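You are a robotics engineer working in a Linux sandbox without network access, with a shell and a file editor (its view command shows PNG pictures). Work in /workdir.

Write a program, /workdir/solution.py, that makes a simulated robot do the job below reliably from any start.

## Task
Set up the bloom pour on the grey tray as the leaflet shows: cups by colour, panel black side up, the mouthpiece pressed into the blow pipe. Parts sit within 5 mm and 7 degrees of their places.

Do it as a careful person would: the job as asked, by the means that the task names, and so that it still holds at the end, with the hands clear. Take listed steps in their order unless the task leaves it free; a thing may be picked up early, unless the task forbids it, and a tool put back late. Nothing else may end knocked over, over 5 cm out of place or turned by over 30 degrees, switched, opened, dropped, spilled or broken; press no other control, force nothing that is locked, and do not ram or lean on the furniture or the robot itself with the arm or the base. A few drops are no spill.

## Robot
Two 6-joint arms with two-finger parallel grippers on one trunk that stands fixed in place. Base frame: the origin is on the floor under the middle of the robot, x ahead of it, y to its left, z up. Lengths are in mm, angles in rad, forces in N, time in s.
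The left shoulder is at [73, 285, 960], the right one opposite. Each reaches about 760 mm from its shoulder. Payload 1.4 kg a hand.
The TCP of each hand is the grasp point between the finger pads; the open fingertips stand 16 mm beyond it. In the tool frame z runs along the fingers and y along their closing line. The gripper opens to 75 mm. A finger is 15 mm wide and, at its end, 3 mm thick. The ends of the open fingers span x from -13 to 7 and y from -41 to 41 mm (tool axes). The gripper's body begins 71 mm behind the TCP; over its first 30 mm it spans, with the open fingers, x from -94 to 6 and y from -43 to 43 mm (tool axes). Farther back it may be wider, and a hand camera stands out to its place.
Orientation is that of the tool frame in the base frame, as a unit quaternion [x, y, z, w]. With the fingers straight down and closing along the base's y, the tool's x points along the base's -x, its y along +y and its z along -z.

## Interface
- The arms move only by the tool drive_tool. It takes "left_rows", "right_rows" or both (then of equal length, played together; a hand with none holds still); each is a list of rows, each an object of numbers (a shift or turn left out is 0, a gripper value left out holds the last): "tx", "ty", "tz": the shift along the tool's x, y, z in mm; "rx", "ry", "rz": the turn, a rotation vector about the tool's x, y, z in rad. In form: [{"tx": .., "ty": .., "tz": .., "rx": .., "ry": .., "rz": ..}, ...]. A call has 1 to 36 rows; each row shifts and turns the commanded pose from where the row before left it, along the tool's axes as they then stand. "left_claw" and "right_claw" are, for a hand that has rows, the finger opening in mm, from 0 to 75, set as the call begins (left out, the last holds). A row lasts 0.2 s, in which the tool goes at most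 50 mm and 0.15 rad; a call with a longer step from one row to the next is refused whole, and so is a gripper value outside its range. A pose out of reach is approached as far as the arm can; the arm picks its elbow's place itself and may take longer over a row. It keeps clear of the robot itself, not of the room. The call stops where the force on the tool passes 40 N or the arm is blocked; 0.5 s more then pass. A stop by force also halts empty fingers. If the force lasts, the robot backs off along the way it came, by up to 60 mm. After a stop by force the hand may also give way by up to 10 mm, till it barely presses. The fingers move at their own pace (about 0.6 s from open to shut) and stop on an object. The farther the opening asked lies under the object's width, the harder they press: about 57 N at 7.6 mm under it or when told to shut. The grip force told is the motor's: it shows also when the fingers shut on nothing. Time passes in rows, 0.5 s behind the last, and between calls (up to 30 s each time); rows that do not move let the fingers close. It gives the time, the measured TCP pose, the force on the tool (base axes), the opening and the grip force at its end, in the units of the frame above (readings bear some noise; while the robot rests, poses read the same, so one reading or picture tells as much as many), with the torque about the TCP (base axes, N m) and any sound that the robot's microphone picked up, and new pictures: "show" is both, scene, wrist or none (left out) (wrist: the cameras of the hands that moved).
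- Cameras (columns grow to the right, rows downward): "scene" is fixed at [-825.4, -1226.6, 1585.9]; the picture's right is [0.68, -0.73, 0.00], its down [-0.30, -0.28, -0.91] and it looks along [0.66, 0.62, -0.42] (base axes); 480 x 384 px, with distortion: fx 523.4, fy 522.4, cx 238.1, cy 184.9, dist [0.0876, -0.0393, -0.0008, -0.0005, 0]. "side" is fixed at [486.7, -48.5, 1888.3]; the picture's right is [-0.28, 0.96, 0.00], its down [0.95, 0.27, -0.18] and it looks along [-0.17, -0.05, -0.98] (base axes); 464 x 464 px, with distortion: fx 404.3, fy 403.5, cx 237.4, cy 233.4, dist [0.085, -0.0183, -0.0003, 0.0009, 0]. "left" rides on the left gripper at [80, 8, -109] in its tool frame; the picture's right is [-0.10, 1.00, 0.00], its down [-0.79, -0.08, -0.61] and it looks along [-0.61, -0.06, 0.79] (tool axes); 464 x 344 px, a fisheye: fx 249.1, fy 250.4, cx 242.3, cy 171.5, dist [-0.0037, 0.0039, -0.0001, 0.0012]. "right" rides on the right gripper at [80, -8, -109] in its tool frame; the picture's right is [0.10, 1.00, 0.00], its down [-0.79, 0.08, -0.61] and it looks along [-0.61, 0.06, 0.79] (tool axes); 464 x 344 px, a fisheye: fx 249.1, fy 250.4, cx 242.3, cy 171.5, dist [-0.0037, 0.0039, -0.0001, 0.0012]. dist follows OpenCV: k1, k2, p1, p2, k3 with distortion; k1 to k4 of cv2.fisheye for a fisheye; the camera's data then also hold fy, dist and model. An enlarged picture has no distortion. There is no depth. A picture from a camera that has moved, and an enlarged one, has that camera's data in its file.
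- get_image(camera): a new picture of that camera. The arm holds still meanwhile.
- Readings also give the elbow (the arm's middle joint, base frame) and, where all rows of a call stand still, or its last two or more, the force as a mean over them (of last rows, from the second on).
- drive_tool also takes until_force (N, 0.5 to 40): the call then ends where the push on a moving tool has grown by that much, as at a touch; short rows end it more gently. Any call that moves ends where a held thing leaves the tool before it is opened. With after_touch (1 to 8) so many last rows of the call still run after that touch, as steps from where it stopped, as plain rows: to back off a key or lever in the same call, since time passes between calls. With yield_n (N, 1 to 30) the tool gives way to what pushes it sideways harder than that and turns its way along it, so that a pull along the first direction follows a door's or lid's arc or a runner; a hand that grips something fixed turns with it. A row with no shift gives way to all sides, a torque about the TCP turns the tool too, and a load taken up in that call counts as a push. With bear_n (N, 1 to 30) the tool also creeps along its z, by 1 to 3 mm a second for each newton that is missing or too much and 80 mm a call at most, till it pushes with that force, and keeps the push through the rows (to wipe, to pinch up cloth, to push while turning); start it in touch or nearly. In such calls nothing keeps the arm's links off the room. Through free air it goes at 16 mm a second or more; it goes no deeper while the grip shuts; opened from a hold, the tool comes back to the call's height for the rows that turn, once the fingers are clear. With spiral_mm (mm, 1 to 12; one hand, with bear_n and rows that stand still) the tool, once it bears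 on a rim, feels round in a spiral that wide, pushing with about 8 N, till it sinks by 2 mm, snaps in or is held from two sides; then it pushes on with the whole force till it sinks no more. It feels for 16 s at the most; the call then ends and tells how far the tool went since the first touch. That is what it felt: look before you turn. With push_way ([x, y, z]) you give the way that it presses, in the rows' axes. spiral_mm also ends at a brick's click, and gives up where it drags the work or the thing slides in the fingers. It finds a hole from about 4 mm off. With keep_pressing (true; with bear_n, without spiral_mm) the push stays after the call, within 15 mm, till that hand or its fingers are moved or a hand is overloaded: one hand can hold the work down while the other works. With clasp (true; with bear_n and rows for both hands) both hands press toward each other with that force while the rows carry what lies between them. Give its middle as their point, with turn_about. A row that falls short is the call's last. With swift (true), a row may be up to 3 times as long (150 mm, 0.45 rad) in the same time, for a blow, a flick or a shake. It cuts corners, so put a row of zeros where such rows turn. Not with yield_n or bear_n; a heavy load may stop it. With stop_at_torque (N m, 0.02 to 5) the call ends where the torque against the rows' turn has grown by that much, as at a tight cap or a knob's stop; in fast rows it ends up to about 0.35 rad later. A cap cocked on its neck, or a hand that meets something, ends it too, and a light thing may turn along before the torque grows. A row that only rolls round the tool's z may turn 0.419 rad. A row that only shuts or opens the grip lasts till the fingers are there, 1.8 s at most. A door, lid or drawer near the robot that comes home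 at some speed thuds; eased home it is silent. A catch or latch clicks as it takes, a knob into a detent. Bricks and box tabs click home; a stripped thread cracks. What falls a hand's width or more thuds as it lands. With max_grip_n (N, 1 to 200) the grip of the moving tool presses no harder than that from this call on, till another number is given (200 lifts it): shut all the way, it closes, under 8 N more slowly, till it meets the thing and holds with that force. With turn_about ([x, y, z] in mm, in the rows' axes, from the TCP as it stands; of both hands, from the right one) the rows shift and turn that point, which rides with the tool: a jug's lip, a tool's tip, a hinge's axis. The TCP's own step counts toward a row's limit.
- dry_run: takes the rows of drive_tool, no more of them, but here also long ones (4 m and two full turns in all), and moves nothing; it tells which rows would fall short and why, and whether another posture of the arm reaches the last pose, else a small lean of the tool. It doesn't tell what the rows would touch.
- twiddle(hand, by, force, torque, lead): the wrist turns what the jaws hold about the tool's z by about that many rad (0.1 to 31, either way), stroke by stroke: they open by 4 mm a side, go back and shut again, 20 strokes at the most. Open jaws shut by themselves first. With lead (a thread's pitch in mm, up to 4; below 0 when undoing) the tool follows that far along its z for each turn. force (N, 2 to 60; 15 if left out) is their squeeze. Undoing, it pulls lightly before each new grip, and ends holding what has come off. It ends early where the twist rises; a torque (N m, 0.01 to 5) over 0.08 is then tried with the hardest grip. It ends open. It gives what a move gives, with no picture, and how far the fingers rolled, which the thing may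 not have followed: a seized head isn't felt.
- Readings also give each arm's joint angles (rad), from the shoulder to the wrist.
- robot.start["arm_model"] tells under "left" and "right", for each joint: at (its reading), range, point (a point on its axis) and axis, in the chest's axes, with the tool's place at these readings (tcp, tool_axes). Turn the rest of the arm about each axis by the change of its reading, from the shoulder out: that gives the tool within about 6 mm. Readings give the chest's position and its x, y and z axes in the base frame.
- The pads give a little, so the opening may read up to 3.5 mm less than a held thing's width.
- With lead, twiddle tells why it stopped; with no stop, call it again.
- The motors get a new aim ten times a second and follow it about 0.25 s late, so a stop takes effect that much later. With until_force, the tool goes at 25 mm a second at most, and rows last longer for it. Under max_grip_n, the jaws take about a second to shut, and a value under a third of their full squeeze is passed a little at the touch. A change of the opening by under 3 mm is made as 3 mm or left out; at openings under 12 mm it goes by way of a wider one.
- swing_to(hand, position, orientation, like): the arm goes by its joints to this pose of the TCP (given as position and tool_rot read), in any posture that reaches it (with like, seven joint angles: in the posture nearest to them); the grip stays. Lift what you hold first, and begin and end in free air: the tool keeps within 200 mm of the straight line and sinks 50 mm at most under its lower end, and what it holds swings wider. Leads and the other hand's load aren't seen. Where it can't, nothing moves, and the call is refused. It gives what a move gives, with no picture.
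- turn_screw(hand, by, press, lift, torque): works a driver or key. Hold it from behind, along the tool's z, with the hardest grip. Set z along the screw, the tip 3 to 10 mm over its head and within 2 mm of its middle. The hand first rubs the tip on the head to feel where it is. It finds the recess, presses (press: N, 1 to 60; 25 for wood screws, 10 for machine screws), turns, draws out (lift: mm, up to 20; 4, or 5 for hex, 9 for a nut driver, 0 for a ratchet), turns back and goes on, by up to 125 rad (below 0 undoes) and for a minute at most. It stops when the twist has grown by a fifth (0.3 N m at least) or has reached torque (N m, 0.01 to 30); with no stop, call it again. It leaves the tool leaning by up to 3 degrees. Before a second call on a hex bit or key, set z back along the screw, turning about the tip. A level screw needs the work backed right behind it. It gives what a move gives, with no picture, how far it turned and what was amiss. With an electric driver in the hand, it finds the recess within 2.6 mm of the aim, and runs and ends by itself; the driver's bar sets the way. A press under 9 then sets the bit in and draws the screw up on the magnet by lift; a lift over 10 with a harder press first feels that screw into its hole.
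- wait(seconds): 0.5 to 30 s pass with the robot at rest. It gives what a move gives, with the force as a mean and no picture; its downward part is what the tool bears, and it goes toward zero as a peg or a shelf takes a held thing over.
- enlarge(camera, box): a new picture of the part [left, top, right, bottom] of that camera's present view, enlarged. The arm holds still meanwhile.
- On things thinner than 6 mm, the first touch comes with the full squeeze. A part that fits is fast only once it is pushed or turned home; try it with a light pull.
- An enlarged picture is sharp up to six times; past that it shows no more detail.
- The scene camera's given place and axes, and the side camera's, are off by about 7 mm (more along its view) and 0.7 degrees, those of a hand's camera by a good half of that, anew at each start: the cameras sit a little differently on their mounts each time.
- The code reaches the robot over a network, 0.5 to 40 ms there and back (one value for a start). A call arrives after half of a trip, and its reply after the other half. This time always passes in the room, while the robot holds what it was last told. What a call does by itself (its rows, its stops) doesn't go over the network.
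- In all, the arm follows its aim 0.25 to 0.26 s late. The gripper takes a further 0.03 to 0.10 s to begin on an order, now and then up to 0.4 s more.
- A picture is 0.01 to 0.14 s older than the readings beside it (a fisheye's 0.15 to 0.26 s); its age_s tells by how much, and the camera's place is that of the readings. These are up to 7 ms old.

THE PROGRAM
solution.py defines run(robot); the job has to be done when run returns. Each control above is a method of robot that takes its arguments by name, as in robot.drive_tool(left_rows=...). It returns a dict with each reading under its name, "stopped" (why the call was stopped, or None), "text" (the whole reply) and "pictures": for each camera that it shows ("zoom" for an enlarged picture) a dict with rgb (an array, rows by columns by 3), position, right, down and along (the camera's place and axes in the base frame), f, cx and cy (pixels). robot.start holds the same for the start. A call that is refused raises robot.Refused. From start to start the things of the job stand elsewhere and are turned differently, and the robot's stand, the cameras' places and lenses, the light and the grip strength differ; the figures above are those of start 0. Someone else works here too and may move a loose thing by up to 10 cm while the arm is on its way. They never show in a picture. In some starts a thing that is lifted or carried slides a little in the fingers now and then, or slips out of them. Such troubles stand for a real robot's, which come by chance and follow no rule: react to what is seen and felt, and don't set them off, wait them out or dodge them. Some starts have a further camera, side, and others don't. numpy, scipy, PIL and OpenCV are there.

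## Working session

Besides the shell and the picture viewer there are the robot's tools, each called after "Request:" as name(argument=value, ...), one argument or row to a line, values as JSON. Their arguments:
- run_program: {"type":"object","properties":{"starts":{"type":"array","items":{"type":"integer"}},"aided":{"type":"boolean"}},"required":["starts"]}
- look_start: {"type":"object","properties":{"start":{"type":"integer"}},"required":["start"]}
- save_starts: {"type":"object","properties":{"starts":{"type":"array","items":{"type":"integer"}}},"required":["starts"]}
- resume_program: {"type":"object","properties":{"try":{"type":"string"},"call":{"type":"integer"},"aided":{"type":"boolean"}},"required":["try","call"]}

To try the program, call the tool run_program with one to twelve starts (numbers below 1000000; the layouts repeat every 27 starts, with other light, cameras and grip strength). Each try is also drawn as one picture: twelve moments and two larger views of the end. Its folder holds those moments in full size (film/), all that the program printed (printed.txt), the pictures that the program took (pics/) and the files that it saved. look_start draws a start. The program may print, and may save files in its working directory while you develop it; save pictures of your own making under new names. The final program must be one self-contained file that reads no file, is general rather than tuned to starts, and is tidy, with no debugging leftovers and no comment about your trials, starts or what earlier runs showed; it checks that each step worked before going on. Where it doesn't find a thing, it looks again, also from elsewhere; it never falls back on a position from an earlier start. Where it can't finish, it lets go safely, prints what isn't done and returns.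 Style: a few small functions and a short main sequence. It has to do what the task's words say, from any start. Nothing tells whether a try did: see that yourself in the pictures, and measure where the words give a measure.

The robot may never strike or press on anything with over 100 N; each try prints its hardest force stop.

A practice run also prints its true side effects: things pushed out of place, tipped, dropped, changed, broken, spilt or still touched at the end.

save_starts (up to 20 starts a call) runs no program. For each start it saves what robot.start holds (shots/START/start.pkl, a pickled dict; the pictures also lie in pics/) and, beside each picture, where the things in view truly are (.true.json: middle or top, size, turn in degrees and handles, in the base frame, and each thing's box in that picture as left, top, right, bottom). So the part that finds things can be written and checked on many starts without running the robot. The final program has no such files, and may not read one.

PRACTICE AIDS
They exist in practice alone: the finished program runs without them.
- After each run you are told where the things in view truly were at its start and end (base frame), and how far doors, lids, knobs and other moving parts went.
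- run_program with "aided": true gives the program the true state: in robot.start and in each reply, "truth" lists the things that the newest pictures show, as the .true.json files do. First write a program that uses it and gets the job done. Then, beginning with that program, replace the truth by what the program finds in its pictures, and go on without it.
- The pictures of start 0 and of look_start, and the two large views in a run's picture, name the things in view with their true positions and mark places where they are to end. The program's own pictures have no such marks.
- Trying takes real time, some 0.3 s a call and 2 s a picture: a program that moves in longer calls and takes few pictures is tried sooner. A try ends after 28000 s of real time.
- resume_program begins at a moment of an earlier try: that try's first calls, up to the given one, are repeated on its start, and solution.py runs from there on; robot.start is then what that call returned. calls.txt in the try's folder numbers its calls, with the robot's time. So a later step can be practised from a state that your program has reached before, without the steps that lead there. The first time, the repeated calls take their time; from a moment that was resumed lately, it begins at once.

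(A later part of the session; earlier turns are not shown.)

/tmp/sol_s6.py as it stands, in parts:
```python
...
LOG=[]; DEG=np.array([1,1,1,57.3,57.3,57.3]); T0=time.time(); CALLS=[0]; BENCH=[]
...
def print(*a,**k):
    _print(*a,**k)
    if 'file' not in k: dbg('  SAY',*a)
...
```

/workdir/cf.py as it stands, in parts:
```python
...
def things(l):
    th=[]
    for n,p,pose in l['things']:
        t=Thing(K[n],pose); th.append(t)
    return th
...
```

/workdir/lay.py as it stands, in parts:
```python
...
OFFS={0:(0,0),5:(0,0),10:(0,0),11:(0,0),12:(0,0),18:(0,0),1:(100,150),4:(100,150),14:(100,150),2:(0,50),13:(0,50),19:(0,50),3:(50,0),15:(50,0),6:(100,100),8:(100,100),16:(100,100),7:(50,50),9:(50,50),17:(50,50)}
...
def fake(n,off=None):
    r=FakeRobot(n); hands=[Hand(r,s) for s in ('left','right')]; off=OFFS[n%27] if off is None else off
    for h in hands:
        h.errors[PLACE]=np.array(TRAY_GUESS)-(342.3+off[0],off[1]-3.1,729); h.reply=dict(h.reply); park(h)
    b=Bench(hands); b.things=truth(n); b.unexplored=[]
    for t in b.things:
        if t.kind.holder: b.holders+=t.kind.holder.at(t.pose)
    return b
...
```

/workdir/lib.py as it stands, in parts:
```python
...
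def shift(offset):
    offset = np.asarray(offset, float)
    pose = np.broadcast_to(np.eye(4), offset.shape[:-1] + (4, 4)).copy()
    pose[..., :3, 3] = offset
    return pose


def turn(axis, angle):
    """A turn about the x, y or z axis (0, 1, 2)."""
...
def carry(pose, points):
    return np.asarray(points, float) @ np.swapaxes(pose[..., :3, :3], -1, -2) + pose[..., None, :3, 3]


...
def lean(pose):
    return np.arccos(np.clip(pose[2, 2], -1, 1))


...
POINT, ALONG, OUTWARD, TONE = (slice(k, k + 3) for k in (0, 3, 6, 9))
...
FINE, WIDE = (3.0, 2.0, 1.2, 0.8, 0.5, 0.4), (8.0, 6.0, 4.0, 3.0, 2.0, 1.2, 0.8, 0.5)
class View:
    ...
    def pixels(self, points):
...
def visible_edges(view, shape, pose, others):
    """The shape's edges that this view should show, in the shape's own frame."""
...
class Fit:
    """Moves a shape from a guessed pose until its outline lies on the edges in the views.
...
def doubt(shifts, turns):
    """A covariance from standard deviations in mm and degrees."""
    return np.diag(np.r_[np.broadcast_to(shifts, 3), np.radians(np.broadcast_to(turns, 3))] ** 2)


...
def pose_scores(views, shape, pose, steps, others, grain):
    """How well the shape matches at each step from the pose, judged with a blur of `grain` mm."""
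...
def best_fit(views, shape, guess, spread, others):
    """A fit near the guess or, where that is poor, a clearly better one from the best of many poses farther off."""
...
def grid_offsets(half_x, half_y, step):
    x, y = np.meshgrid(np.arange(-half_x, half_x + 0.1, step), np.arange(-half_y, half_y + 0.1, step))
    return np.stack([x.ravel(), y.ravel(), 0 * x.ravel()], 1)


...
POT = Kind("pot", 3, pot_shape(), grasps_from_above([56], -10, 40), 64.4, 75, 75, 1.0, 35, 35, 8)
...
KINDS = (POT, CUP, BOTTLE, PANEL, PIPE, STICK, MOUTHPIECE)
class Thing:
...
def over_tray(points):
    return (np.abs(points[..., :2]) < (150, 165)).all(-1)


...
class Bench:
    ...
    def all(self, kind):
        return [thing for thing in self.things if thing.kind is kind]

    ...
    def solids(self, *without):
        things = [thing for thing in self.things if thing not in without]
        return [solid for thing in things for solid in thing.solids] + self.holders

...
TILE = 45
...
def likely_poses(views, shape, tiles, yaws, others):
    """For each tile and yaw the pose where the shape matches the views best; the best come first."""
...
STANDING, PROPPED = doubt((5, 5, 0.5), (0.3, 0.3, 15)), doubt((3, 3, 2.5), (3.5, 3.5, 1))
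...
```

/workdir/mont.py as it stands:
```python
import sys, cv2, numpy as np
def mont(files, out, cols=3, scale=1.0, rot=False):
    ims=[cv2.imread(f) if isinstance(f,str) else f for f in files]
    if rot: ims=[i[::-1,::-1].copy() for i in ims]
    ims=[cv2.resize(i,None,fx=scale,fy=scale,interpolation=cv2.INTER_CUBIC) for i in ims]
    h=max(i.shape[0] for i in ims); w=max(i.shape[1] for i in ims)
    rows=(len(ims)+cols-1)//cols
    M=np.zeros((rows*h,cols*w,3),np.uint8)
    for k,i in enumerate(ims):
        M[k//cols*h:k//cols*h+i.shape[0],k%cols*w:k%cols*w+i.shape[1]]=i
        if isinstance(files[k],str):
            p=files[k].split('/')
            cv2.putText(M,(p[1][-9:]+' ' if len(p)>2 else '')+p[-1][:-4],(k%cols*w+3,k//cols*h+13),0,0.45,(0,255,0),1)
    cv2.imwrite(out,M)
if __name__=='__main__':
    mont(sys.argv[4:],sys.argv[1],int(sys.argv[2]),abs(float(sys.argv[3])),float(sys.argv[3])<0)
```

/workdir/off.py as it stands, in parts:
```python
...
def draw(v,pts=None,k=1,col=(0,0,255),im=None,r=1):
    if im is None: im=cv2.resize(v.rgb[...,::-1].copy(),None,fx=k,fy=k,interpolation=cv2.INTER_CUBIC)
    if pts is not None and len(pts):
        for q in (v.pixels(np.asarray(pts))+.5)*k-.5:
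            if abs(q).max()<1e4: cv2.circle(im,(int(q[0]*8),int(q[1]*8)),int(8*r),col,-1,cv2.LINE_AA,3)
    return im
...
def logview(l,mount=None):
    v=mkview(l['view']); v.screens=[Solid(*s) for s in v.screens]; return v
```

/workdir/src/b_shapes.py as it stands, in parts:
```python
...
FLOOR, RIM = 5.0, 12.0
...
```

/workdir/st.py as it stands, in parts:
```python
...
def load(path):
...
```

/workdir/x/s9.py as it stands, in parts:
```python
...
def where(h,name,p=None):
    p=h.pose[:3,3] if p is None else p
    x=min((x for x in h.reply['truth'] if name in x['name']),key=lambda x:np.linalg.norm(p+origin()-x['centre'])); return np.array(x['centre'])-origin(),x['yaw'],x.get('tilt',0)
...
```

```bash
cd /workdir && cat src/e_bench.py src/g_plan.py
```

```text
# ---------------------------------------------------------------- the parts and the ways to grasp them

ALL_ROUND = np.radians(np.arange(0, 360, 15))


def grasps_from_above(heights, least, most, yaws=ALL_ROUND):
    """Grasps as (tool in the thing's frame, cost); the fingers close on a level line."""
    return [(shift(height * Z) @ pointing(yaw, np.radians(pitch)), abs(pitch) / 10 + rank / 2)
            for rank, height in enumerate(heights) for pitch in range(least, most + 1, 10) for yaw in yaws]


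def grasps_at_rim():
    """The panel by its faces, near either end, with the rim well short of the palm."""
    grasps, rim = [], spokes(120) * (75, 110, 1)
    for end, angle, skew, roll in itertools.product((90, 270), range(-30, 51, 10), range(-40, 31, 10), (-90, 90)):
        point = (62, 96, 0) * turn(2, np.radians(end + angle))[:3, 0]
        inward = np.arctan2(-point[1], -point[0]) + np.radians(skew)
        tool = shift(point + 3 * Z) @ pointing(inward, np.pi / 2) @ turn(2, np.radians(roll))
        x, _, z = carry(inverse(tool), rim).T
        if z[(x < 7) & (x > finger_back(z))].min() > -28 and z[(x < 8) & (x > -94)].min() > -42:
            grasps.append((tool, (abs(angle) + abs(skew)) / 20))
    return grasps


def straight_postures(tools, on_tray):
    """Postures as (tools where the fingers shut or open, tools where they come and go, cost)."""
    return [(tools, tools, 0)]


def tipped_postures(tools, on_tray):
    """The hand comes in steeply, and its lower finger tips the panel over the far edge of what it lies on."""
    ahead = turn(2, np.arctan2(tools[:, 1, 2], tools[:, 0, 2]))
    hinge, rim = ahead @ shift((80 if on_tray else 42) * X), shift(tools[:, :3, 3]) @ ahead @ shift(-20 * X)
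    return [(hinge @ turn(1, np.radians(tip)) @ inverse(hinge) @ tools,
             rim @ shift(-10 * Z) @ turn(1, np.radians(tip + steeper)) @ shift(37.5 * Z) @ inverse(rim) @ tools, tip / 4)
            for tip, steeper in ((8, 4), (12, 10), (15, 4), (15, 11), (18, 4), (18, 10), (21, 4), (21, 11))]


@dataclass(eq=False)
class Kind:
    """`lift` frees it from its holder, `back` frees the fingers from it, `spins` counts its equal turns."""
    name: str
    count: int
    shape: Shape
    grasps: list
    width: float
    opening: float
    release: float
    force: float
    lift: float
    back: float
    spins: int
    holder: Shape = None
    postures: object = straight_postures

    def __post_init__(self):
        self.tools, self.costs = (np.array(column) for column in zip(*self.grasps))
        self.corners = np.vstack([solid.corners for solid in self.shape.solids])
        self.skin = np.vstack([self.shape.outline(eye)[::6, POINT] for eye in 900 * (np.eye(3) + 0.1)])
        self.level = -min(solid.low[2] for solid in self.holder.solids) if self.holder else 0
        stands_in_holder = self.holder and not self.level
        self.wobble = 2.5 if stands_in_holder else 0.3
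        self.sought = Shape().add(self.shape).add(self.holder) if stands_in_holder else self.shape


def round_holder(radius, top):
    return Shape().body(lathe((radius, 0), (radius, top)), ANY)


CUP = Kind("cup", 5, cup_shape(), grasps_from_above([44, 52], -20, 50), 50, 68, 62, 20, 35, 45, 2)
BOTTLE = Kind("bottle", 1, bottle_shape(), grasps_from_above([42], -20, 50), 28, 56, 46, 15, 35, 60, 8)
POT = Kind("pot", 3, pot_shape(), grasps_from_above([56], -10, 40), 64.4, 75, 75, 1.0, 35, 35, 8)
PANEL = Kind("panel", 1, panel_shape(), grasps_at_rim(), 6, 75, 75, 200, 35, 45, 2,
             Shape().body(box((-50, -45, -55), (50, 45, 0))), tipped_postures)
STICK = Kind("stick", 5, stick_shape(), grasps_from_above([100, 88, 110, 119], 0, 70, (0, np.pi)), 2, 22, 16, 200, 45, 70, 2,
             stick_holder_shape())
PIPE = Kind("pipe", 1, pipe_shape(), grasps_from_above([137], 0, 60), 23, 44, 38, 15, 52, 45, 8, round_holder(15, 36))
MOUTHPIECE = Kind("mouthpiece", 1, mouthpiece_shape(), grasps_from_above([62], 0, 60), 11.6, 32, 26, 200, 47, 55, 8,
                  round_holder(13.7, 31))
POT_HULL = np.vstack([np.interp(z, (0, 11, 60), (47, 40, 31)) * spokes(28) + z * Z for z in range(0, 61, 6)])
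KINDS = (POT, CUP, BOTTLE, PANEL, PIPE, STICK, MOUTHPIECE)


class Thing:
    def __init__(self, kind, pose):
        self.kind, self.shape, self.paint, self.place = kind, kind.shape, None, None
        self.steady, self.shunned = True, np.zeros((2, len(kind.tools)))
        self.put(pose)

    def put(self, pose):
        self.pose, self.solids = pose, self.shape.at(pose)

    def __str__(self):
        return f"{self.paint} {self.kind.name}" if self.paint else self.kind.name


@dataclass(eq=False)
class Place:
    """Where a thing is to rest, on the tray or in a `base`; it goes `depth` deep into what holds it.

    `leeway` lists slightly different poses that the place also takes, which can be spent on reach;
    `limits` are the offset (mm) and turn (degrees) up to which the thing counts as sitting there.
    """
    offset: np.ndarray
    depth: float = 0.0
    tolerance: float = 1.5
    base: Thing = None
    paint: str = None
    snaps: bool = False
    leeway: tuple = ()
    limits: tuple = (3.8, 5.5)

    @property
    def pose(self):
        return self.offset if self.base is None else self.base.pose @ self.offset


# ---------------------------------------------------------------- the bench, and free ways over it

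BOARD = np.array([175.0, 415.0, 0.0])
AMPLE, TIGHT = 16.0, 1.0


def over_tray(points):
    return (np.abs(points[..., :2]) < (150, 165)).all(-1)


def surroundings():
    """The board, the side wall, the post, the leaflet with the shelf behind it, and the cloths."""
    boxes = [((-200, -900, -60), (600, 900, 0)), ((-600, 440, -60), (600, 600, 900)), ((50, -500, 0), (100, -451, 900)),
             ((210, 215, 0), (500, 440, 95)), ((265, -500, 0), (500, -200, 95))]
    leaflet = [(x, y, z) for x, z in ((212, 0), (212, 10), (420, 370), (600, 370), (600, 0)) for y in (-215, 215)]
    return [Solid(box(*corners)) for corners in boxes] + [Solid(np.array(leaflet, float))]


def way_to(node, before):
    """The chain of nodes that ends in this one, given the one before each."""
    return way_to(before[node], before) + [node] if before[node] >= 0 else [node]


class Bench:
    """What is known of the things and obstacles, and the two hands that work among them."""

    def __init__(self, hands):
        self.hands, self.things = hands, []
        self.marks, raised_parts = tray_shape()
        self.fixtures, self.room = list(raised_parts.solids), surroundings()
        self.holders, self.homes = [], {kind: [] for kind in KINDS}
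        self.unexplored = [Solid(box(-BOARD, BOARD + 140 * Z))]
        self.random = np.random.default_rng(0)

    def add(self, thing):
        self.things.append(thing)
        if thing.kind.holder:
            self.holders += thing.kind.holder.at(thing.pose)
        self.homes[thing.kind].append(thing.pose)

    def follow_loads(self):
        for hand in self.hands:
            if hand.held:
                hand.held.put(hand.pose @ hand.hold)

    def all(self, kind):
        return [thing for thing in self.things if thing.kind is kind]

    def other(self, hand):
        return next(each for each in self.hands if each is not hand)

    def solids(self, *without):
        things = [thing for thing in self.things if thing not in without]
        return [solid for thing in things for solid in thing.solids] + self.holders

    def robot_parts(self, hand):
        """The other arm and the platform that carries both."""
        other = self.other(hand)
        centres, radii = other.balls(other.angles, other.gap)
        other_arm = Solid((centres[:, None] + (radii[:, None, None] + 15) * np.vstack([np.eye(3), -np.eye(3)])).reshape(-1, 3))
        return [other_arm, PLATFORM.at(hand.root(hand.errors) @ shift(-hand.shoulder))]

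    def obstacles(self, hand, *without):
        return self.solids(*without) + self.fixtures + self.room + self.unexplored + self.robot_parts(hand)

    def slack(self, hand, poses, gap, obstacles, load=None):
        """The room (mm) that each tool pose leaves to obstacles and to the limits of the joints."""
        angles = hand.angles_for(poses)
        slack = np.minimum(AMPLE, 70 * joint_room(angles))
        reachable = slack > -3
        if not reachable.any():
            return slack
        centres, radii = hand.balls(angles[reachable], gap)
        radii = radii + np.clip(radii - 8, 0, 3)
        if load is not None:
            centres, radii = np.hstack([centres, carry(poses[reachable], load)]), np.r_[radii, np.zeros(len(load))]
        free = np.full(centres.shape[:2], AMPLE)
        low, high = centres - (radii + AMPLE)[:, None], centres + (radii + AMPLE)[:, None]
        lowest, highest = low.min(1), high.max(1)
        for solid in obstacles:
            rows = np.flatnonzero(((lowest < solid.high) & (highest > solid.low)).all(1))
            if len(rows):
                row, ball = np.nonzero(((low[rows] < solid.high) & (high[rows] > solid.low)).all(2))
                near = rows[row], ball
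                free[near] = np.minimum(free[near], solid.distance(centres[near]) - radii[ball])
        slack[reachable] = np.minimum.reduce([slack[reachable], hand.guard_room(angles[reachable], gap), free.min(1)])
        return slack

    def stations(self, hand, ends):
        """Poses that a way between two ends may pass through, none tilted otherwise than the ends."""
        poses = [raised(end, height) for end in ends for height in (30, 70, 120)]
        root, swings = hand.root(hand.errors), hand.angles_for(ends)[:, 0]
        for k in range(80):
            end, swing = ends[k % 2], self.random.uniform(swings.min() - 0.2, swings.max() + 0.2)
            far = turn(2, swing - swings[k % 2] + self.random.normal(0, 0.7)) @ end
            far[:3, 3] = (root @ turn(2, swing) @ shift((self.random.uniform(220, 560), 0, self.random.uniform(-110, 60))))[:3, 3]
            near = turn(2, self.random.normal(0, 0.25)) @ end
            near[:3, 3] = 0.9 * end[:3, 3] + 0.1 * root[:3, 3] + self.random.normal((0, 0, 20), 30)
            poses += [far, near]
        return np.array(poses)

    def route(self, *trip):
        """A way with as much room as can be found; empty if there is none."""
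        return next(filter(None, (self.route_with(room, *trip) for room in (13, 10, 7))), [])

    def route_with(self, room, hand, start, goal, gap, thing=None, hold=None):
        """The shortest way through random stations that leaves so much room (mm), except near its ends."""
        load = None if thing is None else carry(hold, thing.kind.skin)
        obstacles, ends = self.obstacles(hand, thing), np.array([start, goal])
        at_ends = self.slack(hand, ends, gap, obstacles, load)

        def free(poses):
            away = np.linalg.norm(poses[:, None, :3, 3] - ends[:, :3, 3], axis=2)
            wanted = np.minimum((at_ends + 0.1 * away).min(1) - 1, room)
            return self.slack(hand, poses, gap, obstacles, load) >= wanted

        def passable(a, b):
            poses = between(nodes[a], nodes[b], np.linspace(0, 1, int(lengths[a, b] / 14) + 2))
            return np.abs(np.diff(hand.angles_for(poses), axis=0)).max() < 0.4 and free(poses).all()

        stations = self.stations(hand, ends)
        nodes = np.vstack([ends, stations[free(stations)][:50]])
        steps = step_between(nodes[:, None], nodes[None])
        lengths = np.linalg.norm(steps[..., :3], axis=2) + 150 * np.linalg.norm(steps[..., 3:], axis=2) + 20
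        checked = set()
        while (before := dijkstra(lengths, indices=0, return_predecessors=True)[1])[1] >= 0:
            way = way_to(1, before)
            blocked = next((leg for leg in itertools.pairwise(way) if leg not in checked and not (checked.add(leg) or passable(*leg))), None)
            if blocked is None:
                return list(nodes[way[1:]])
            lengths[blocked] = lengths[blocked[::-1]] = np.inf
        return []

    def low_route(self, hand, goal):
        """Poses, and the room at each, that take a held pot over the clear ground between the things; none if it is hemmed in.

        A tapered pot pops out of the fingers when it slides, and from this height it lands on its feet.
        """
        ends = (np.array([hand.pose, goal]) @ hand.hold)[:, :3, 3] * (1, 1, 0)
        cells = grid_offsets(*BOARD[:2] - 25, 5)
        away = np.linalg.norm(cells[:, None] - ends, axis=2)
        near = away.sum(1) < away.sum(1).min() + 170
        cells, away = cells[near], away[near]
        poses = between(hand.pose, goal, away[:, 0] / away.sum(1))
        poses[:, :3, 3] += cells + POT.lift * Z - (poses @ hand.hold)[:, :3, 3]
        room = self.slack(hand, poses, hand.gap, self.obstacles(hand, hand.held), carry(hand.hold, POT_HULL)).clip(0.1)
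        a, b = KDTree(cells).query_pairs(12, output_type="ndarray").T
        costs = csr_array((np.linalg.norm(cells[a] - cells[b], axis=1) / np.minimum(room[a], room[b]) ** 2, (a, b)), (len(cells),) * 2)
        first, last = away.argmin(0)
        way = way_to(last, dijkstra(costs, directed=False, indices=first, return_predecessors=True)[1])[1:]
        if len(way) > 2 and room[way[2:]].min() > 2:
            return np.array([*poses[way[:-1]], goal]), room[way]
        return None

    def travel(self, hand, goal, **options):
        for _ in range(6):
            if hand.held and hand.held.kind is POT and (way := self.low_route(hand, goal)):
                stopped = hand.thread(*way)
            elif way := self.route(hand, hand.pose, goal, hand.gap, hand.held, hand.hold):
                stopped = hand.move(*way, **options)
            else:
                continue
            if not stopped:
                return
            if not hand.false_alarm(stopped):
                raise (NoWay if stopped == "out of reach" else Trouble)(f"the {hand.side} arm was stopped: {stopped}")
        raise NoWay(f"the {hand.side} arm finds no free way")

    def park(self, hand):
        if apart(hand.pose, hand.rest) > 25:
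            self.travel(hand, hand.rest, rests=0)
# ---------------------------------------------------------------- choosing hands and grasps

HOVER = 16.0
EASY, SECOND_LEG, LEEWAY_COST, BLIND_COST = 22.0, 6.0, 3.0, 1.5


@dataclass
class Stances:
    """For each grasp of a kind, relative to the resting thing: where the fingers shut or open, and where they pass."""
    costs: np.ndarray
    tools: np.ndarray
    entries: np.ndarray


def stances(bench, hand, thing, rest, lyings, gap, height):
    """For each grasp the best posture at a thing that rests in one of the `lyings`; the cost is infinite where room lacks."""
    kind = thing.kind
    variants = [(lying @ tools, lying @ entries, cost + more) for lying, more in lyings
                for tools, entries, cost in kind.postures(kind.tools, over_tray(rest[:3, 3]))]
    tools, entries, extra = (np.array(column) for column in zip(*variants))
    obstacles, slack = bench.obstacles(hand, thing), np.full(tools.shape[:2], AMPLE)
    passing = [rest @ entries @ shift(-share * kind.back * Z) for share in (1, 0.5, 0)]
    for poses in [rest @ tools, raised(rest @ tools, height), raised(rest @ tools, height / 2), *passing]:
        left = slack >= TIGHT
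        slack[left] = np.minimum(slack[left], bench.slack(hand, poses[left], gap, obstacles))
    costs = np.where(slack >= TIGHT, 60 / (np.abs(slack) + 2), np.inf) + extra[:, None]
    angles = hand.angles_for(raised(rest @ tools, height))
    costs += 0.5 * np.abs(angles[..., 5]) + 40 * overreach(angles) + BLIND_COST * ~hand.sees(inverse(kind.tools)[:, :3, 3])
    best = costs.argmin(0), np.arange(len(kind.tools))
    return Stances(costs[best], tools[best], entries[best])


def taking(bench, thing, rest):
    kind = thing.kind
    return {hand: stances(bench, hand, thing, rest, [(np.eye(4), 0)], kind.opening, kind.lift) for hand in bench.hands}


def leaving(bench, thing, place):
    kind = thing.kind
    spins = turn(2, np.arange(kind.spins) * 2 * np.pi / kind.spins)
    lyings = [(spin, 0) for spin in spins] + [(play @ spin, LEEWAY_COST) for play in place.leeway for spin in spins]
    return {hand: stances(bench, hand, thing, place.pose, lyings, kind.release, place.depth + HOVER) for hand in bench.hands}


class Leg:
    """One hand takes a thing from a resting pose and brings it to a place, by the best grasp not ruled out."""

    def __init__(self, thing, rest, place, starts, ends):
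        self.thing, self.rest, self.place, self.starts, self.ends = thing, rest, place, starts, ends
        self.costs = np.array([starts[hand].costs + ends[hand].costs + thing.kind.costs for hand in starts]) + thing.shunned
        self.costs += apart(rest, place.pose) / 40 if thing.kind is POT else 0
        self.select()

    def select(self):
        side, grasp = self.choice = np.unravel_index(self.costs.argmin(), self.costs.shape)
        self.cost, self.hand, self.grasp = self.costs.min(), list(self.starts)[side], self.thing.kind.tools[grasp]
        start, end = self.starts[self.hand], self.ends[self.hand]
        self.take, self.come, self.leave, self.go = (poses[grasp] for poses in (start.tools, start.entries, end.tools, end.entries))

    def undone(self):
        """The leg that puts the thing back where it was taken."""
        leg = copy.copy(self)
        leg.place, leg.leave, leg.go = Place(self.rest, self.thing.kind.lift - HOVER, 1.0), self.take, self.come
        return leg

    def has_route(self, bench):
        """Tells whether the thing can be carried so; if not, the next best grasp is selected."""
        kind = self.thing.kind
        lifted, above = raised(self.rest @ self.take, kind.lift), raised(self.place.pose @ self.leave, self.place.depth + HOVER)
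        if bench.route(self.hand, lifted, above, kind.width, self.thing, inverse(self.grasp)):
            return True
        self.costs[self.choice] = np.inf
        self.select()
        return False


def total(legs):
    return sum(leg.cost + SECOND_LEG for leg in legs) - SECOND_LEG


def slot_of(cup):
    slants = [shift(25 * Z) @ turn(0, tilt) @ turn(2, twist) @ shift(-25 * Z) for tilt in (-0.04, 0.04) for twist in (-0.06, 0.06)]
    return Place(shift(3 * Z) @ turn(2, np.pi / 2), 47, 0.8, cup, leeway=slants, limits=(7, 9))


def stops(bench, thing, place):
    """Places where the thing may be put down on its way, to be taken anew."""
    if thing.kind is STICK:
        taken = np.array([place.pose] + [stick.pose for stick in bench.all(STICK)])[:, :3, 3]
        slots = [Place(home, 30, 0.4) for home in bench.homes[STICK]] + [slot_of(cup) for cup in bench.all(CUP)]
        return [slot for slot in slots if np.linalg.norm(taken - slot.pose[:3, 3], axis=1).min() > 15]
    if thing.kind is PANEL:
        return [Place(place.pose @ shift(x * X) @ turn(2, yaw)) for x in (0, 30) for yaw in (-0.3, 0.0, 0.4)]
    spots = grid_offsets(140, 375, 25)
    spots[:, 2] = FLOOR * over_tray(spots)
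    room = np.min([solid.distance(spots + 6 * Z) for solid in bench.solids(thing) + bench.fixtures], 0)
    spots = bench.random.permutation(spots[room > np.abs(thing.kind.corners[:, :2]).max() + 8])
    return [] if thing.kind.holder else [Place(shift(spot) @ turn(2, bench.random.uniform(0, np.pi))) for spot in spots[:24]]


def choose(bench, pairs):
    """The easiest way, as one or two legs, to bring one of the things to its place; empty if there is none."""
    starts = {thing: taking(bench, thing, thing.pose) for thing in dict(pairs)}
    ends = {pair: leaving(bench, *pair) for pair in pairs}
    ways = [[Leg(thing, thing.pose, place, starts[thing], ends[thing, place])] for thing, place in pairs]
    detours = ([Leg(thing, thing.pose, stop, starts[thing], leaving(bench, thing, stop)),
                Leg(thing, stop.pose, place, taking(bench, thing, stop.pose), ends[thing, place])]
               for thing, place in pairs for stop in stops(bench, thing, place))
    for _ in range(30):
        if min(map(total, ways)) > EASY:
            ways.extend(detours)
        way = min(ways, key=total)
        if np.isinf(total(way)):
            break
        if all(leg.has_route(bench) for leg in way):
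            return way
    return []
```

```bash
cd /workdir && cat lay.py off.py | head -80; cat x/dbg.py x/s2.py | head -120
```

```text
from off import *
import json
OFFS={0:(0,0),5:(0,0),10:(0,0),11:(0,0),12:(0,0),18:(0,0),1:(100,150),4:(100,150),14:(100,150),2:(0,50),13:(0,50),19:(0,50),3:(50,0),15:(50,0),6:(100,100),8:(100,100),16:(100,100),7:(50,50),9:(50,50),17:(50,50)}
def truth(n):
    T={}
    for f in glob.glob(f'shots/{n}/pics/*.true.json'):
        for t in json.load(open(f))['things']: T[(t['name'],tuple(t['centre']))]=t
    o=np.array([342.3+OFFS[n%27][0],OFFS[n%27][1]-3.1,0]); out=[]
    for (k,c),t in sorted(T.items()):
        p=np.array(c)-o; p[2]=0; kind=[K for K in (CUP,BOTTLE,POT,PANEL,STICK,PIPE) if K.name in k][0]
        yaw=np.radians(t['yaw'])+(np.pi/2 if kind in (CUP,PANEL) else 0)
        if kind is PANEL: p[2]=55
        th=Thing(kind,shift(p)@turn(2,yaw))
        if kind is CUP: th.paint=k.split()[1]
        out.append(th)
    for K,ps in ((STICK,[(140.7,-191.9-41*k,0) for k in range(5)]),(PIPE,[(34.7,-391.9,0)]),(MOUTHPIECE,[(110,-399.3,0)])):
        out=[t for t in out if t.kind is not K]+[Thing(K,shift(p)) for p in ps]
    return out
def fake(n,off=None):
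    r=FakeRobot(n); hands=[Hand(r,s) for s in ('left','right')]; off=OFFS[n%27] if off is None else off
    for h in hands:
        h.errors[PLACE]=np.array(TRAY_GUESS)-(342.3+off[0],off[1]-3.1,729); h.reply=dict(h.reply); park(h)
    b=Bench(hands); b.things=truth(n); b.unexplored=[]
    for t in b.things:
        if t.kind.holder: b.holders+=t.kind.holder.at(t.pose)
    return b
def park(h): h.angles=h.angles_for(h.root(h.errors)@shift((220,0,60))@pointing(0,np.radians(25)))
import pickle,time,glob
from lib import *
from mont import mont
np.set_printoptions(precision=1,suppress=True,linewidth=200)
def mkview(d):
    v=View.__new__(View); v.screens=(); v.__dict__.update(d); v.images={}; return v
def draw(v,pts=None,k=1,col=(0,0,255),im=None,r=1):
    if im is None: im=cv2.resize(v.rgb[...,::-1].copy(),None,fx=k,fy=k,interpolation=cv2.INTER_CUBIC)
    if pts is not None and len(pts):
        for q in (v.pixels(np.asarray(pts))+.5)*k-.5:
            if abs(q).max()<1e4: cv2.circle(im,(int(q[0]*8),int(q[1]*8)),int(8*r),col,-1,cv2.LINE_AA,3)
    return im
class FakeRobot:
    def __init__(s,n): s.start=pickle.load(open(f'shots/{n}/start.pkl','rb'))
DEG=np.array([1,1,1,57.3,57.3,57.3])

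def logview(l,mount=None):
    v=mkview(l['view']); v.screens=[Solid(*s) for s in v.screens]; return v
import pickle, time, sys, traceback
np.set_printoptions(precision=1, suppress=True, linewidth=200)
LOG=[]; DEG=np.array([1,1,1,57.3,57.3,57.3]); T0=time.time(); CALLS=[0]; BENCH=[]
def P(x,y,z,yaw=0,pitch=0): return shift((x,y,z))@pointing(np.radians(yaw),np.radians(pitch))
TRUTH=[]; TIMES={}; DBG=open('dbg.txt','w')
def dbg(*a): print(*a,file=DBG,flush=True)
class Counted:
    def __init__(s,r): s.r=r; s.start=r.start; s.Refused=r.Refused
    def __getattr__(s,n):
        def f(**k):
            t=time.time()
            try: a=getattr(s.r,n)(**k); CALLS[0]+=1; TIMES[n]=TIMES.get(n,0)+np.array([1,time.time()-t])
            except s.Refused as e: CALLS[0]+=1; dbg('   REFUSED',CALLS[0],n,str(e)[:200]); raise
            if 'truth' in a and n in('get_image','enlarge'): TRUTH[:]=a['truth']
            if a.get('stopped'): dbg('   STOP',CALLS[0],a['stopped'])
            if 'out of reach' in a.get('text',''): dbg('   REACH',CALLS[0],a['text'][a['text'].find('out of reach'):][:160])
            if n in('drive_tool','swing_to'):
                for line in a['text'].split('\n'):
                    if line and not line.startswith(('left_','right_','time_s','chest','stopped','left joints allow','right joints allow','stops so far')) and 'out of reach' not in line: dbg('   TEXT',CALLS[0],line[:250])
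            return a
        return f
def wrap(owner,name,after):
    old=getattr(owner,name) if not isinstance(owner,dict) else owner[name]
    def new(*a,**k):
        r=old(*a,**k); after(r,*a,**k); return r
    new.__name__=name
    if isinstance(owner,dict): owner[name]=new
    else: setattr(owner,name,new)
def _pic(v,self,around=None):
    f=sys._getframe(1); names=[]
    while f and len(names)<4:
        if f.f_code.co_name not in('new','look','<listcomp>'): names.append(f.f_code.co_name)
        f=f.f_back
    LOG.append(dict(tag='<'.join(names),side=self.side,v=v,tool=self.pose,angles=self.angles,gap=self.gap,mount=self.mount,held=str(self.held),hold=self.hold,t=self.reply['time_s'],call=CALLS[0],things=snap()))
def snap(): return [(t.kind.name,t.paint,t.pose) for t in BENCH[0].things] if BENCH else []
def resnap():
    for l in LOG[-2:]:
        if l['t']==LOG[-1]['t']: l['things']=snap()
wrap(Hand,'picture',_pic)
wrap(Bench,'__init__',lambda r,self,*a: BENCH.append(self))
def fs(f): return f'{f.seen}/{f.share:.2f}'
wrap(Hand,'calibrate',lambda f,self,*a: f.expected and dbg(f'  #{len(LOG)-1} cal{"" if a[3] is FIT_NOISE else 2} {self.side[0]} {fs(f)}',f.step*DEG))
_creep=Hand.creep
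def creep(self,goal,tol=3.0,point=np.zeros(3),*a):
    c=CALLS[0]; start=self.pose; TR.clear(); r=_creep(self,goal,tol,point,*a)
    p0,p1=carry(start,[point])[0],carry(goal,[point])[0]; u=unit(p1-p0); d=np.array([carry(T,[point])[0]-p0 for T in TR]); w=np.linalg.norm(d-np.outer(d@u,u),axis=1).max() if len(TR) else 0
    dbg(f'  creep {np.linalg.norm(p1-p0):.0f}mm n{CALLS[0]-c}','' if r else 'FAIL',carry(self.pose,[point])[0]-p1,f'w{w:.1f} f{np.linalg.norm(self.reply[self.side+"_force"]):.0f}'); return r
Hand.creep=creep; TR=[]
wrap(Hand,'nudge',lambda r,self,*a,**k: TR.append(self.pose))
wrap(Hand,'grip',lambda r,self,o,*a: dbg(f"  grip {o:.0f} -> {self.gap:.1f} {self.reply[self.side+'_grasp_force']:.1f}N z {self.pose[2,3]:.1f}"))
MOVES=[]
def _fr(r,self,aims): MOVES.append(dict(side=self.side,aims=aims,motors=self.motor_angles(),held=str(self.held),t=self.reply['time_s'],force=self.reply[self.side+'_force'],gap=self.gap,squeeze=self.squeeze,torque=self.reply[self.side+'_wrist_torque'],call=CALLS[0],leads=self.leads.copy(),stopped=self.reply['stopped']))
wrap(Hand,'follow_readings',_fr)
G=globals()
def terr(t):
    h=BENCH[0].hands[1]; d=np.round((np.array([47.7,73.1])-h.errors[PLACE][:2])/50)*50; o=np.r_[d+(342.3,-3.1),729]
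    mid={'cup':25,'bottle':42,'pot':30,'panel':3,'stick':65,'pipe':73}.get(t.kind.name)
    c=[x for x in TRUTH if t.kind.name in x['name'] and (not t.paint or t.paint in x['name'])]
    if not c or mid is None: return ''
    p=carry(t.pose,[mid*Z])[0]+o; x=min(c,key=lambda x:np.linalg.norm(p-x['centre'])); return 'ERR'+str(p-x['centre'])
wrap(G,'refit',lambda f,b,v,t: (dbg(f'  #{len(LOG)-1} refit {t} {fs(f)}',f.step*DEG,'->',t.pose[:3,3],f'yaw {np.degrees(heading(t.pose)):.0f} lean {np.degrees(lean(t.pose)):.1f}',terr(t)),resnap()))
wrap(G,'measure_hold',lambda f,b,v,h: (dbg(f'  #{len(LOG)-1} hold {fs(f)}',f.step*DEG,terr(h.held)),resnap()))
_bring=bring
def bring(b,l):
    save(b); T=l.rest@l.take; y=T[:3,1]
    dbg(f"== call {CALLS[0]} t{time.time()-T0:.0f} {l.hand.side} {l.thing} {l.rest[:2,3]} -> {l.place.pose[:3,3]} cost {l.cost:.0f} yaw {np.degrees(np.arctan2(-y[0],y[1])):.0f} pitch {np.degrees(np.arccos(-T[2,2])):.0f} h {l.grasp[2,3]:.0f}")
    NOW[:]=[l.thing]
    return _bring(b,l)
NOW=[]
def panel_truth(h,tag):
    if not(NOW and NOW[0].kind is PANEL and 'truth' in h.robot.start): return
    T=h.robot.get_image(camera='scene')['truth']; hh=BENCH[0].hands[1]; o=np.r_[np.round((np.array([47.7,73.1])-hh.errors[PLACE][:2])/50)*50+(342.3,-3.1),729]
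    dbg('  TRUE',tag,[(np.round(np.array(t['centre'])-o,1).tolist(),t.get('yaw')) for t in T if 'panel' in t['name'] or 'pot' in t['name'] and tag!='x'],'belief',carry(h.pose@h.hold if h.held else NOW[0].pose,[3*Z])[0])
_grip=Hand.grip
def grip(h,o,*a):
    m=o==0 or h.held
    if m: panel_truth(h,'before')
    _grip(h,o,*a)
    if m: panel_truth(h,'after')
Hand.grip=grip
wrap(G,'let_go',lambda r,b,h,*a: panel_truth(h,'away'))
_print=print
def print(*a,**k):
    _print(*a,**k)
    if 'file' not in k: dbg('  SAY',*a)
wrap(G,'take_hold',lambda r,h,*a: dbg(f'  took {h.gap} {h.squeeze}N z {h.pose[2,3]:.0f}'))
wrap(G,'put',lambda r,b,l: dbg(f'  PUT {l.thing} misfit',np.round(misfit(l.thing,l.place),1)))
_relocate=relocate
def relocate(b,t,*h): dbg(f'  RELOCATE {t}'); _relocate(b,t,*h); dbg(f'  found {t}',t.pose[:3,3])
HAND_KEYS=('errors','covariance','leads','aim','angles','mount')
def save(b):
    st=dict(hands=[{k:getattr(h,k) for k in HAND_KEYS} for h in b.hands],things=[(t.kind.name,t.paint,t.pose,t.place and (b.things.index(t.place.base) if t.place.base else -1)) for t in b.things],
            holders=[(s.corners,s.planes) for s in b.holders],homes={k.name:v for k,v in b.homes.items()},replies=[{k:v for k,v in h.reply.items() if k!='pictures'} for h in b.hands],start=START[0],calls=CALLS[0])
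    pickle.dump(st,open(f'state{CALLS[0]}.pkl','wb'))
START=[]
def make_bench(robot,state=None):
    robot=Counted(robot)
    if state: st=pickle.load(open(state,'rb')); robot.start=st['start']; CALLS[0]=st['calls']
    START.append(robot.start)
    b=Bench([Hand(robot,s) for s in ('left','right')])
    if state:
        for h,d,r in zip(b.hands,st['hands'],st['replies']): h.__dict__.update(d); h.reply=r
        for n,p,pose,placed_ in st['things']:
            t=Thing([k for k in KINDS if k.name==n][0],pose); t.paint=p; t.place=None if placed_ is None or placed_ is False else Place(pose)
            if p: t.shape=cup_shape(p,True)
            b.things.append(t)
        for t in b.all(STICK):
            for c in b.all(CUP):
                if t.place and np.linalg.norm((t.pose-c.pose)[:2,3])<15: t.place.base=c; t.place.offset=inverse(c.pose)@t.pose
        b.holders=[Solid(*s) for s in st['holders']]; b.homes={k:st.get('homes',{'stick':st.get('stick_holders')}).get(k.name,[]) for k in KINDS}; b.unexplored=[]
    return b
def dump():
    for l in LOG:
        l['view']={k:x for k,x in l.pop('v').__dict__.items() if k!='images'}; l['view']['screens']=[(s.corners.astype('f4'),s.planes.astype('f4')) for s in l['view']['screens']]
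    pickle.dump((LOG,[(h.errors,h.leads) for h in BENCH[0].hands]),open('log.pkl','wb')); pickle.dump(MOVES,open('moves.pkl','wb'))
STATE=None
STEPS=[]
_run=run
def final_truth(robot):
    if 'truth' not in robot.start or not BENCH: return
```

```bash
cd /workdir && cat > tl2.py <<'EOF'
from lay import *
import sys
run,n=sys.argv[1],int(sys.argv[2]); LOG=pickle.load(open(f'runs/{run}/log.pkl','rb'))[0]; K={k.name:k for k in KINDS}
idx=[i for i,l in enumerate(LOG) if 'relocate' in l['tag']][:3]; b=fake(n); b.things=[]
for k,p,pose in LOG[idx[0]]['things']:
    t=Thing(K[k],pose); t.paint=p; b.things.append(t)
t=min(b.all(POT),key=lambda t:np.linalg.norm(t.pose[:2,3])); print(idx,t.pose[:3,3])
V=[logview(LOG[i]) for i in idx[:3]]
true=np.array(eval(sys.argv[3]),float)-(342.3+OFFS[n][0],OFFS[n][1]-3.1,729+30)
print('true foot',true)
others=b.solids(t)
for nm,o in (('plain',others),('fix',others+b.fixtures)):
  for dz in (0,-5,-9):
    f=Fit(V,POT.shape,shift(true+dz*Z),PROPPED,o); m=pose_scores(V,POT.shape,f.pose,np.zeros((1,6)),o,0.5)[0]
    print(nm,dz,f.pose[:3,3].round(1),np.degrees(lean(f.pose)).round(1),f.seen,f.expected,round(f.share,2),round(m/f.expected,2))
tiles = grid_offsets(4 * TILE, 10 * TILE, TILE); tiles[:,2]=np.where(over_tray(tiles),FLOOR,0)
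near = tiles[np.linalg.norm((tiles - t.pose[:3, 3])[:, :2], axis=1) < 170]
for p in likely_poses(V,POT.shape,near,[0],others)[:8]: print(p[:3,3])
EOF
python tl2.py 063_start13 13 "(309,109,773)"; python tl2.py 063_start5 5 "(309,60,773)"; sed -n 1,265p src/b_shapes.py | grep -n -A14 "def pot_shape"
```

```text
[25, 26, 27] [-35.  55.   5.]
true foot [-33.3  62.1  14. ]
plain 0 [-34.6  59.9  15.1] 5.2 392 1018 0.39 0.13
plain -5 [-34.1  60.7  14.3] 4.0 345 1012 0.34 0.06
plain -9 [-31.4  62.3   6.4] 2.0 262 1014 0.26 -0.13
fix 0 [-34.6  59.8  15.1] 5.3 399 1018 0.39 0.15
fix -5 [-34.3  59.9  14.7] 5.0 376 1007 0.37 0.11
fix -9 [-33.2  60.5   7.6] 3.9 215 897 0.24 0.0
[-93. -33.   5.]
[-99. 120.   5.]
[-33.  63.   5.]
[ 15. -24.   5.]
[-96. 159.   0.]
[-24. 195.   0.]
[-87. -75.   5.]
[  3. -90.   5.]
[25, 26, 27] [-35.  55.   5.]
true foot [-33.3  63.1  14. ]
plain 0 [-34.9  60.6  14.3] 4.1 305 1018 0.3 0.11
plain -5 [-34.3  60.5  11. ] 2.6 325 1012 0.32 0.05
plain -9 [-31.2  62.7   5.4] 3.2 228 1015 0.22 -0.08
fix 0 [-34.8  60.6  14.3] 3.8 310 1018 0.3 0.11
fix -5 [-37.3  58.7  12.2] 6.9 349 978 0.36 0.18
fix -9 [-32.7  61.7   7.6] 3.4 207 893 0.23 -0.01
[-99. 120.   5.]
[-33.  63.   5.]
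[-90. -36.   5.]
[-99. 162.   0.]
[-24. 195.   0.]
[ 33. 195.   0.]
[-15. 189.   0.]
[-84. -78.   5.]
187:def pot_shape():
188-    shape = Shape().body(lathe((47.2, 0.5), (47.2, 2)), LIGHT).body(lathe((42.3, 2), (42.3, 7), (39.6, 11)))
189-    shape.body(lathe((39.6, 11), (34.2, 45.6)), DARK).body(lathe((34.2, 45.6), (32.3, 53.5)), LIGHT)
190-    return shape.body(lathe((29.5, 53.5), (27.8, 60.3))).circle(28, 60, LIGHT, keep=far_side)
191-
192-
193-def panel_shape():
194-    return Shape().body(np.vstack([spokes(120) * (74.5, 109.5, 1) + z * Z for z in (1, 5)]), BLACK)
195-
196-
197-def stick_shape():
198-    """A flat stick, wide along x."""
199-    end = 9 * spokes(16)[:9, [0, 2, 1]]
200-    rim = np.vstack([9 * Z - end, 121 * Z + end])
201-    return Shape().body(np.vstack([rim - Y, rim + Y]), ANY)
```

```bash
cd /workdir && cat >> tl2.py <<'EOF'
ims=[]
for v in V:
    e=visible_edges(v,POT.shape,shift(true),others)
    im=draw(v,carry(shift(true),e[:,POINT]),k=3,r=0.8)
    c=v.pixels(true+30*Z)*3; x,y=np.clip(c-250,0,None).astype(int)
    ims.append(cv2.resize(im[y:y+500,x:x+500],(500,500)))
cv2.imwrite('v/a.png',np.hstack(ims))
EOF
python tl2.py 063_start13 13 "(309,109,773)" >/dev/null
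```

```text
(no output)
```

View /workdir/v/a.png

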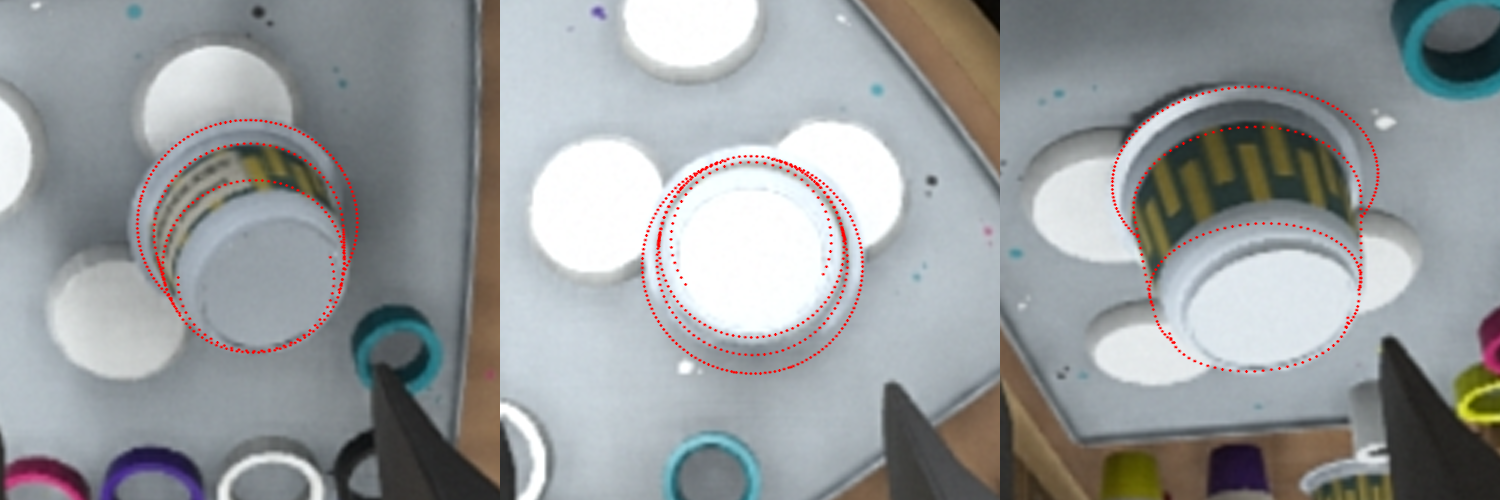

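```bash
cd /workdir && cat > tl3.py <<'EOF'
exec(open('tl2.py').read().split("for nm,o in")[0])
for o in (others,others+b.fixtures):
  for sp in (PROPPED,doubt((4,4,2),(5,5,1))):
    t0=time.time()
    f=best_fit(V,POT.shape,shift(true*(1,1,0)+10*Z),sp,o); m=pose_scores(V,POT.shape,f.pose,np.zeros((1,6)),o,0.5)[0]
    print(f.pose[:3,3].round(1),carry(f.pose,[30*Z])[0]-true,np.degrees(lean(f.pose)).round(1),f.seen,f.expected,round(f.share,2),round(m/f.expected,2),round(time.time()-t0,1))
for a in range(0,360,45):
    p=shift(true+30*Z)@turn(2,np.radians(a))@turn(0,0.2)@shift(-30*Z)
    f=Fit(V,POT.shape,p,PROPPED,others,WIDE[2:]); m=pose_scores(V,POT.shape,f.pose,np.zeros((1,6)),others,0.5)[0]
    print(a,f.pose[:3,3].round(1),carry(f.pose,[30*Z])[0]-true,np.degrees(lean(f.pose)).round(1),f.seen,f.expected,round(f.share,2),round(m/f.expected,2))
EOF
python tl3.py 063_start13 13 "(309,109,773)"; python tl3.py 063_start5 5 "(309,60,773)"
```

```text
[25, 26, 27] [-35.  55.   5.]
true foot [-33.3  62.1  14. ]
[-36.1  58.5  14.7] [ 1.3  1.3 30. ] 12.3 423 1004 0.42 0.18 0.4
[-36.2  58.4  14.6] [ 1.3  1.3 29.8] 12.5 420 1004 0.42 0.18 0.4
[-34.4  59.8  14.8] [-0.   0.2 30.7] 5.1 383 1010 0.38 0.12 0.4
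[-34.6  59.2  14.7] [-0.2  0.  30.6] 6.1 395 1008 0.39 0.12 0.4
0 [-32.2  64.9  12.2] [ 0.4 -1.  28. ] 7.3 205 929 0.22 -0.13
45 [-35.2  62.7  14.6] [ 0.6  0.8 30.5] 4.8 316 1004 0.31 0.05
90 [-36.8  58.7  13.7] [ 1.2 -0.5 29.2] 10.7 387 1002 0.39 0.19
135 [-36.6  58.2  14.7] [ 1.2  1.1 29.9] 12.9 405 1003 0.4 0.23
180 [-34.4  58.7  15.8] [-0.5  1.  31.5] 8.5 396 1022 0.39 0.14
225 [-33.3  58.7  14.9] [-0.2  0.4 30.6] 7.3 385 1019 0.38 0.06
270 [-29.4  63.4  15.4] [-0.5  0.8 31. ] 8.4 213 960 0.22 -0.13
315 [-29.2  69.1  15.8] [ 0.3  2.8 31.3] 10.9 235 939 0.25 -0.14
[25, 26, 27] [-35.  55.   5.]
true foot [-33.3  63.1  14. ]
[-37.4  58.4  14.5] [ 0.2  0.1 29.8] 12.4 585 1003 0.58 0.29 0.5
[-37.4  58.4  14.5] [ 0.2  0.1 29.8] 12.4 583 1004 0.58 0.28 0.4
[-37.4  58.4  14.5] [ 0.2  0.1 29.8] 12.4 585 1003 0.58 0.28 0.5
[-37.4  58.4  14.5] [ 0.2  0.1 29.8] 12.5 586 1003 0.58 0.28 0.5
0 [-31.5  68.1  14. ] [ 1.6  2.1 29.8] 5.6 250 940 0.27 -0.09
45 [-37.5  61.5  14.9] [ 0.2 -0.4 30.6] 8.7 313 997 0.31 0.17
90 [-37.5  58.4  14.5] [ 0.2  0.1 29.8] 12.4 578 1005 0.58 0.28
135 [-37.4  58.4  14.6] [ 0.2  0.2 29.9] 12.5 578 1004 0.58 0.29
180 [-37.3  58.4  14.6] [ 0.1  0.2 29.9] 12.4 579 1006 0.58 0.29
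225 [-35.2  58.6  15.9] [-1.4  1.  31.4] 10.6 360 1020 0.35 0.18
270 [-27.1  62.2  13.1] [ 2.3 -0.  28.8] 7.7 243 968 0.25 -0.07
315 [-28.8  69.7  14.9] [ 1.7  2.7 30.5] 9.2 235 937 0.25 -0.07
```

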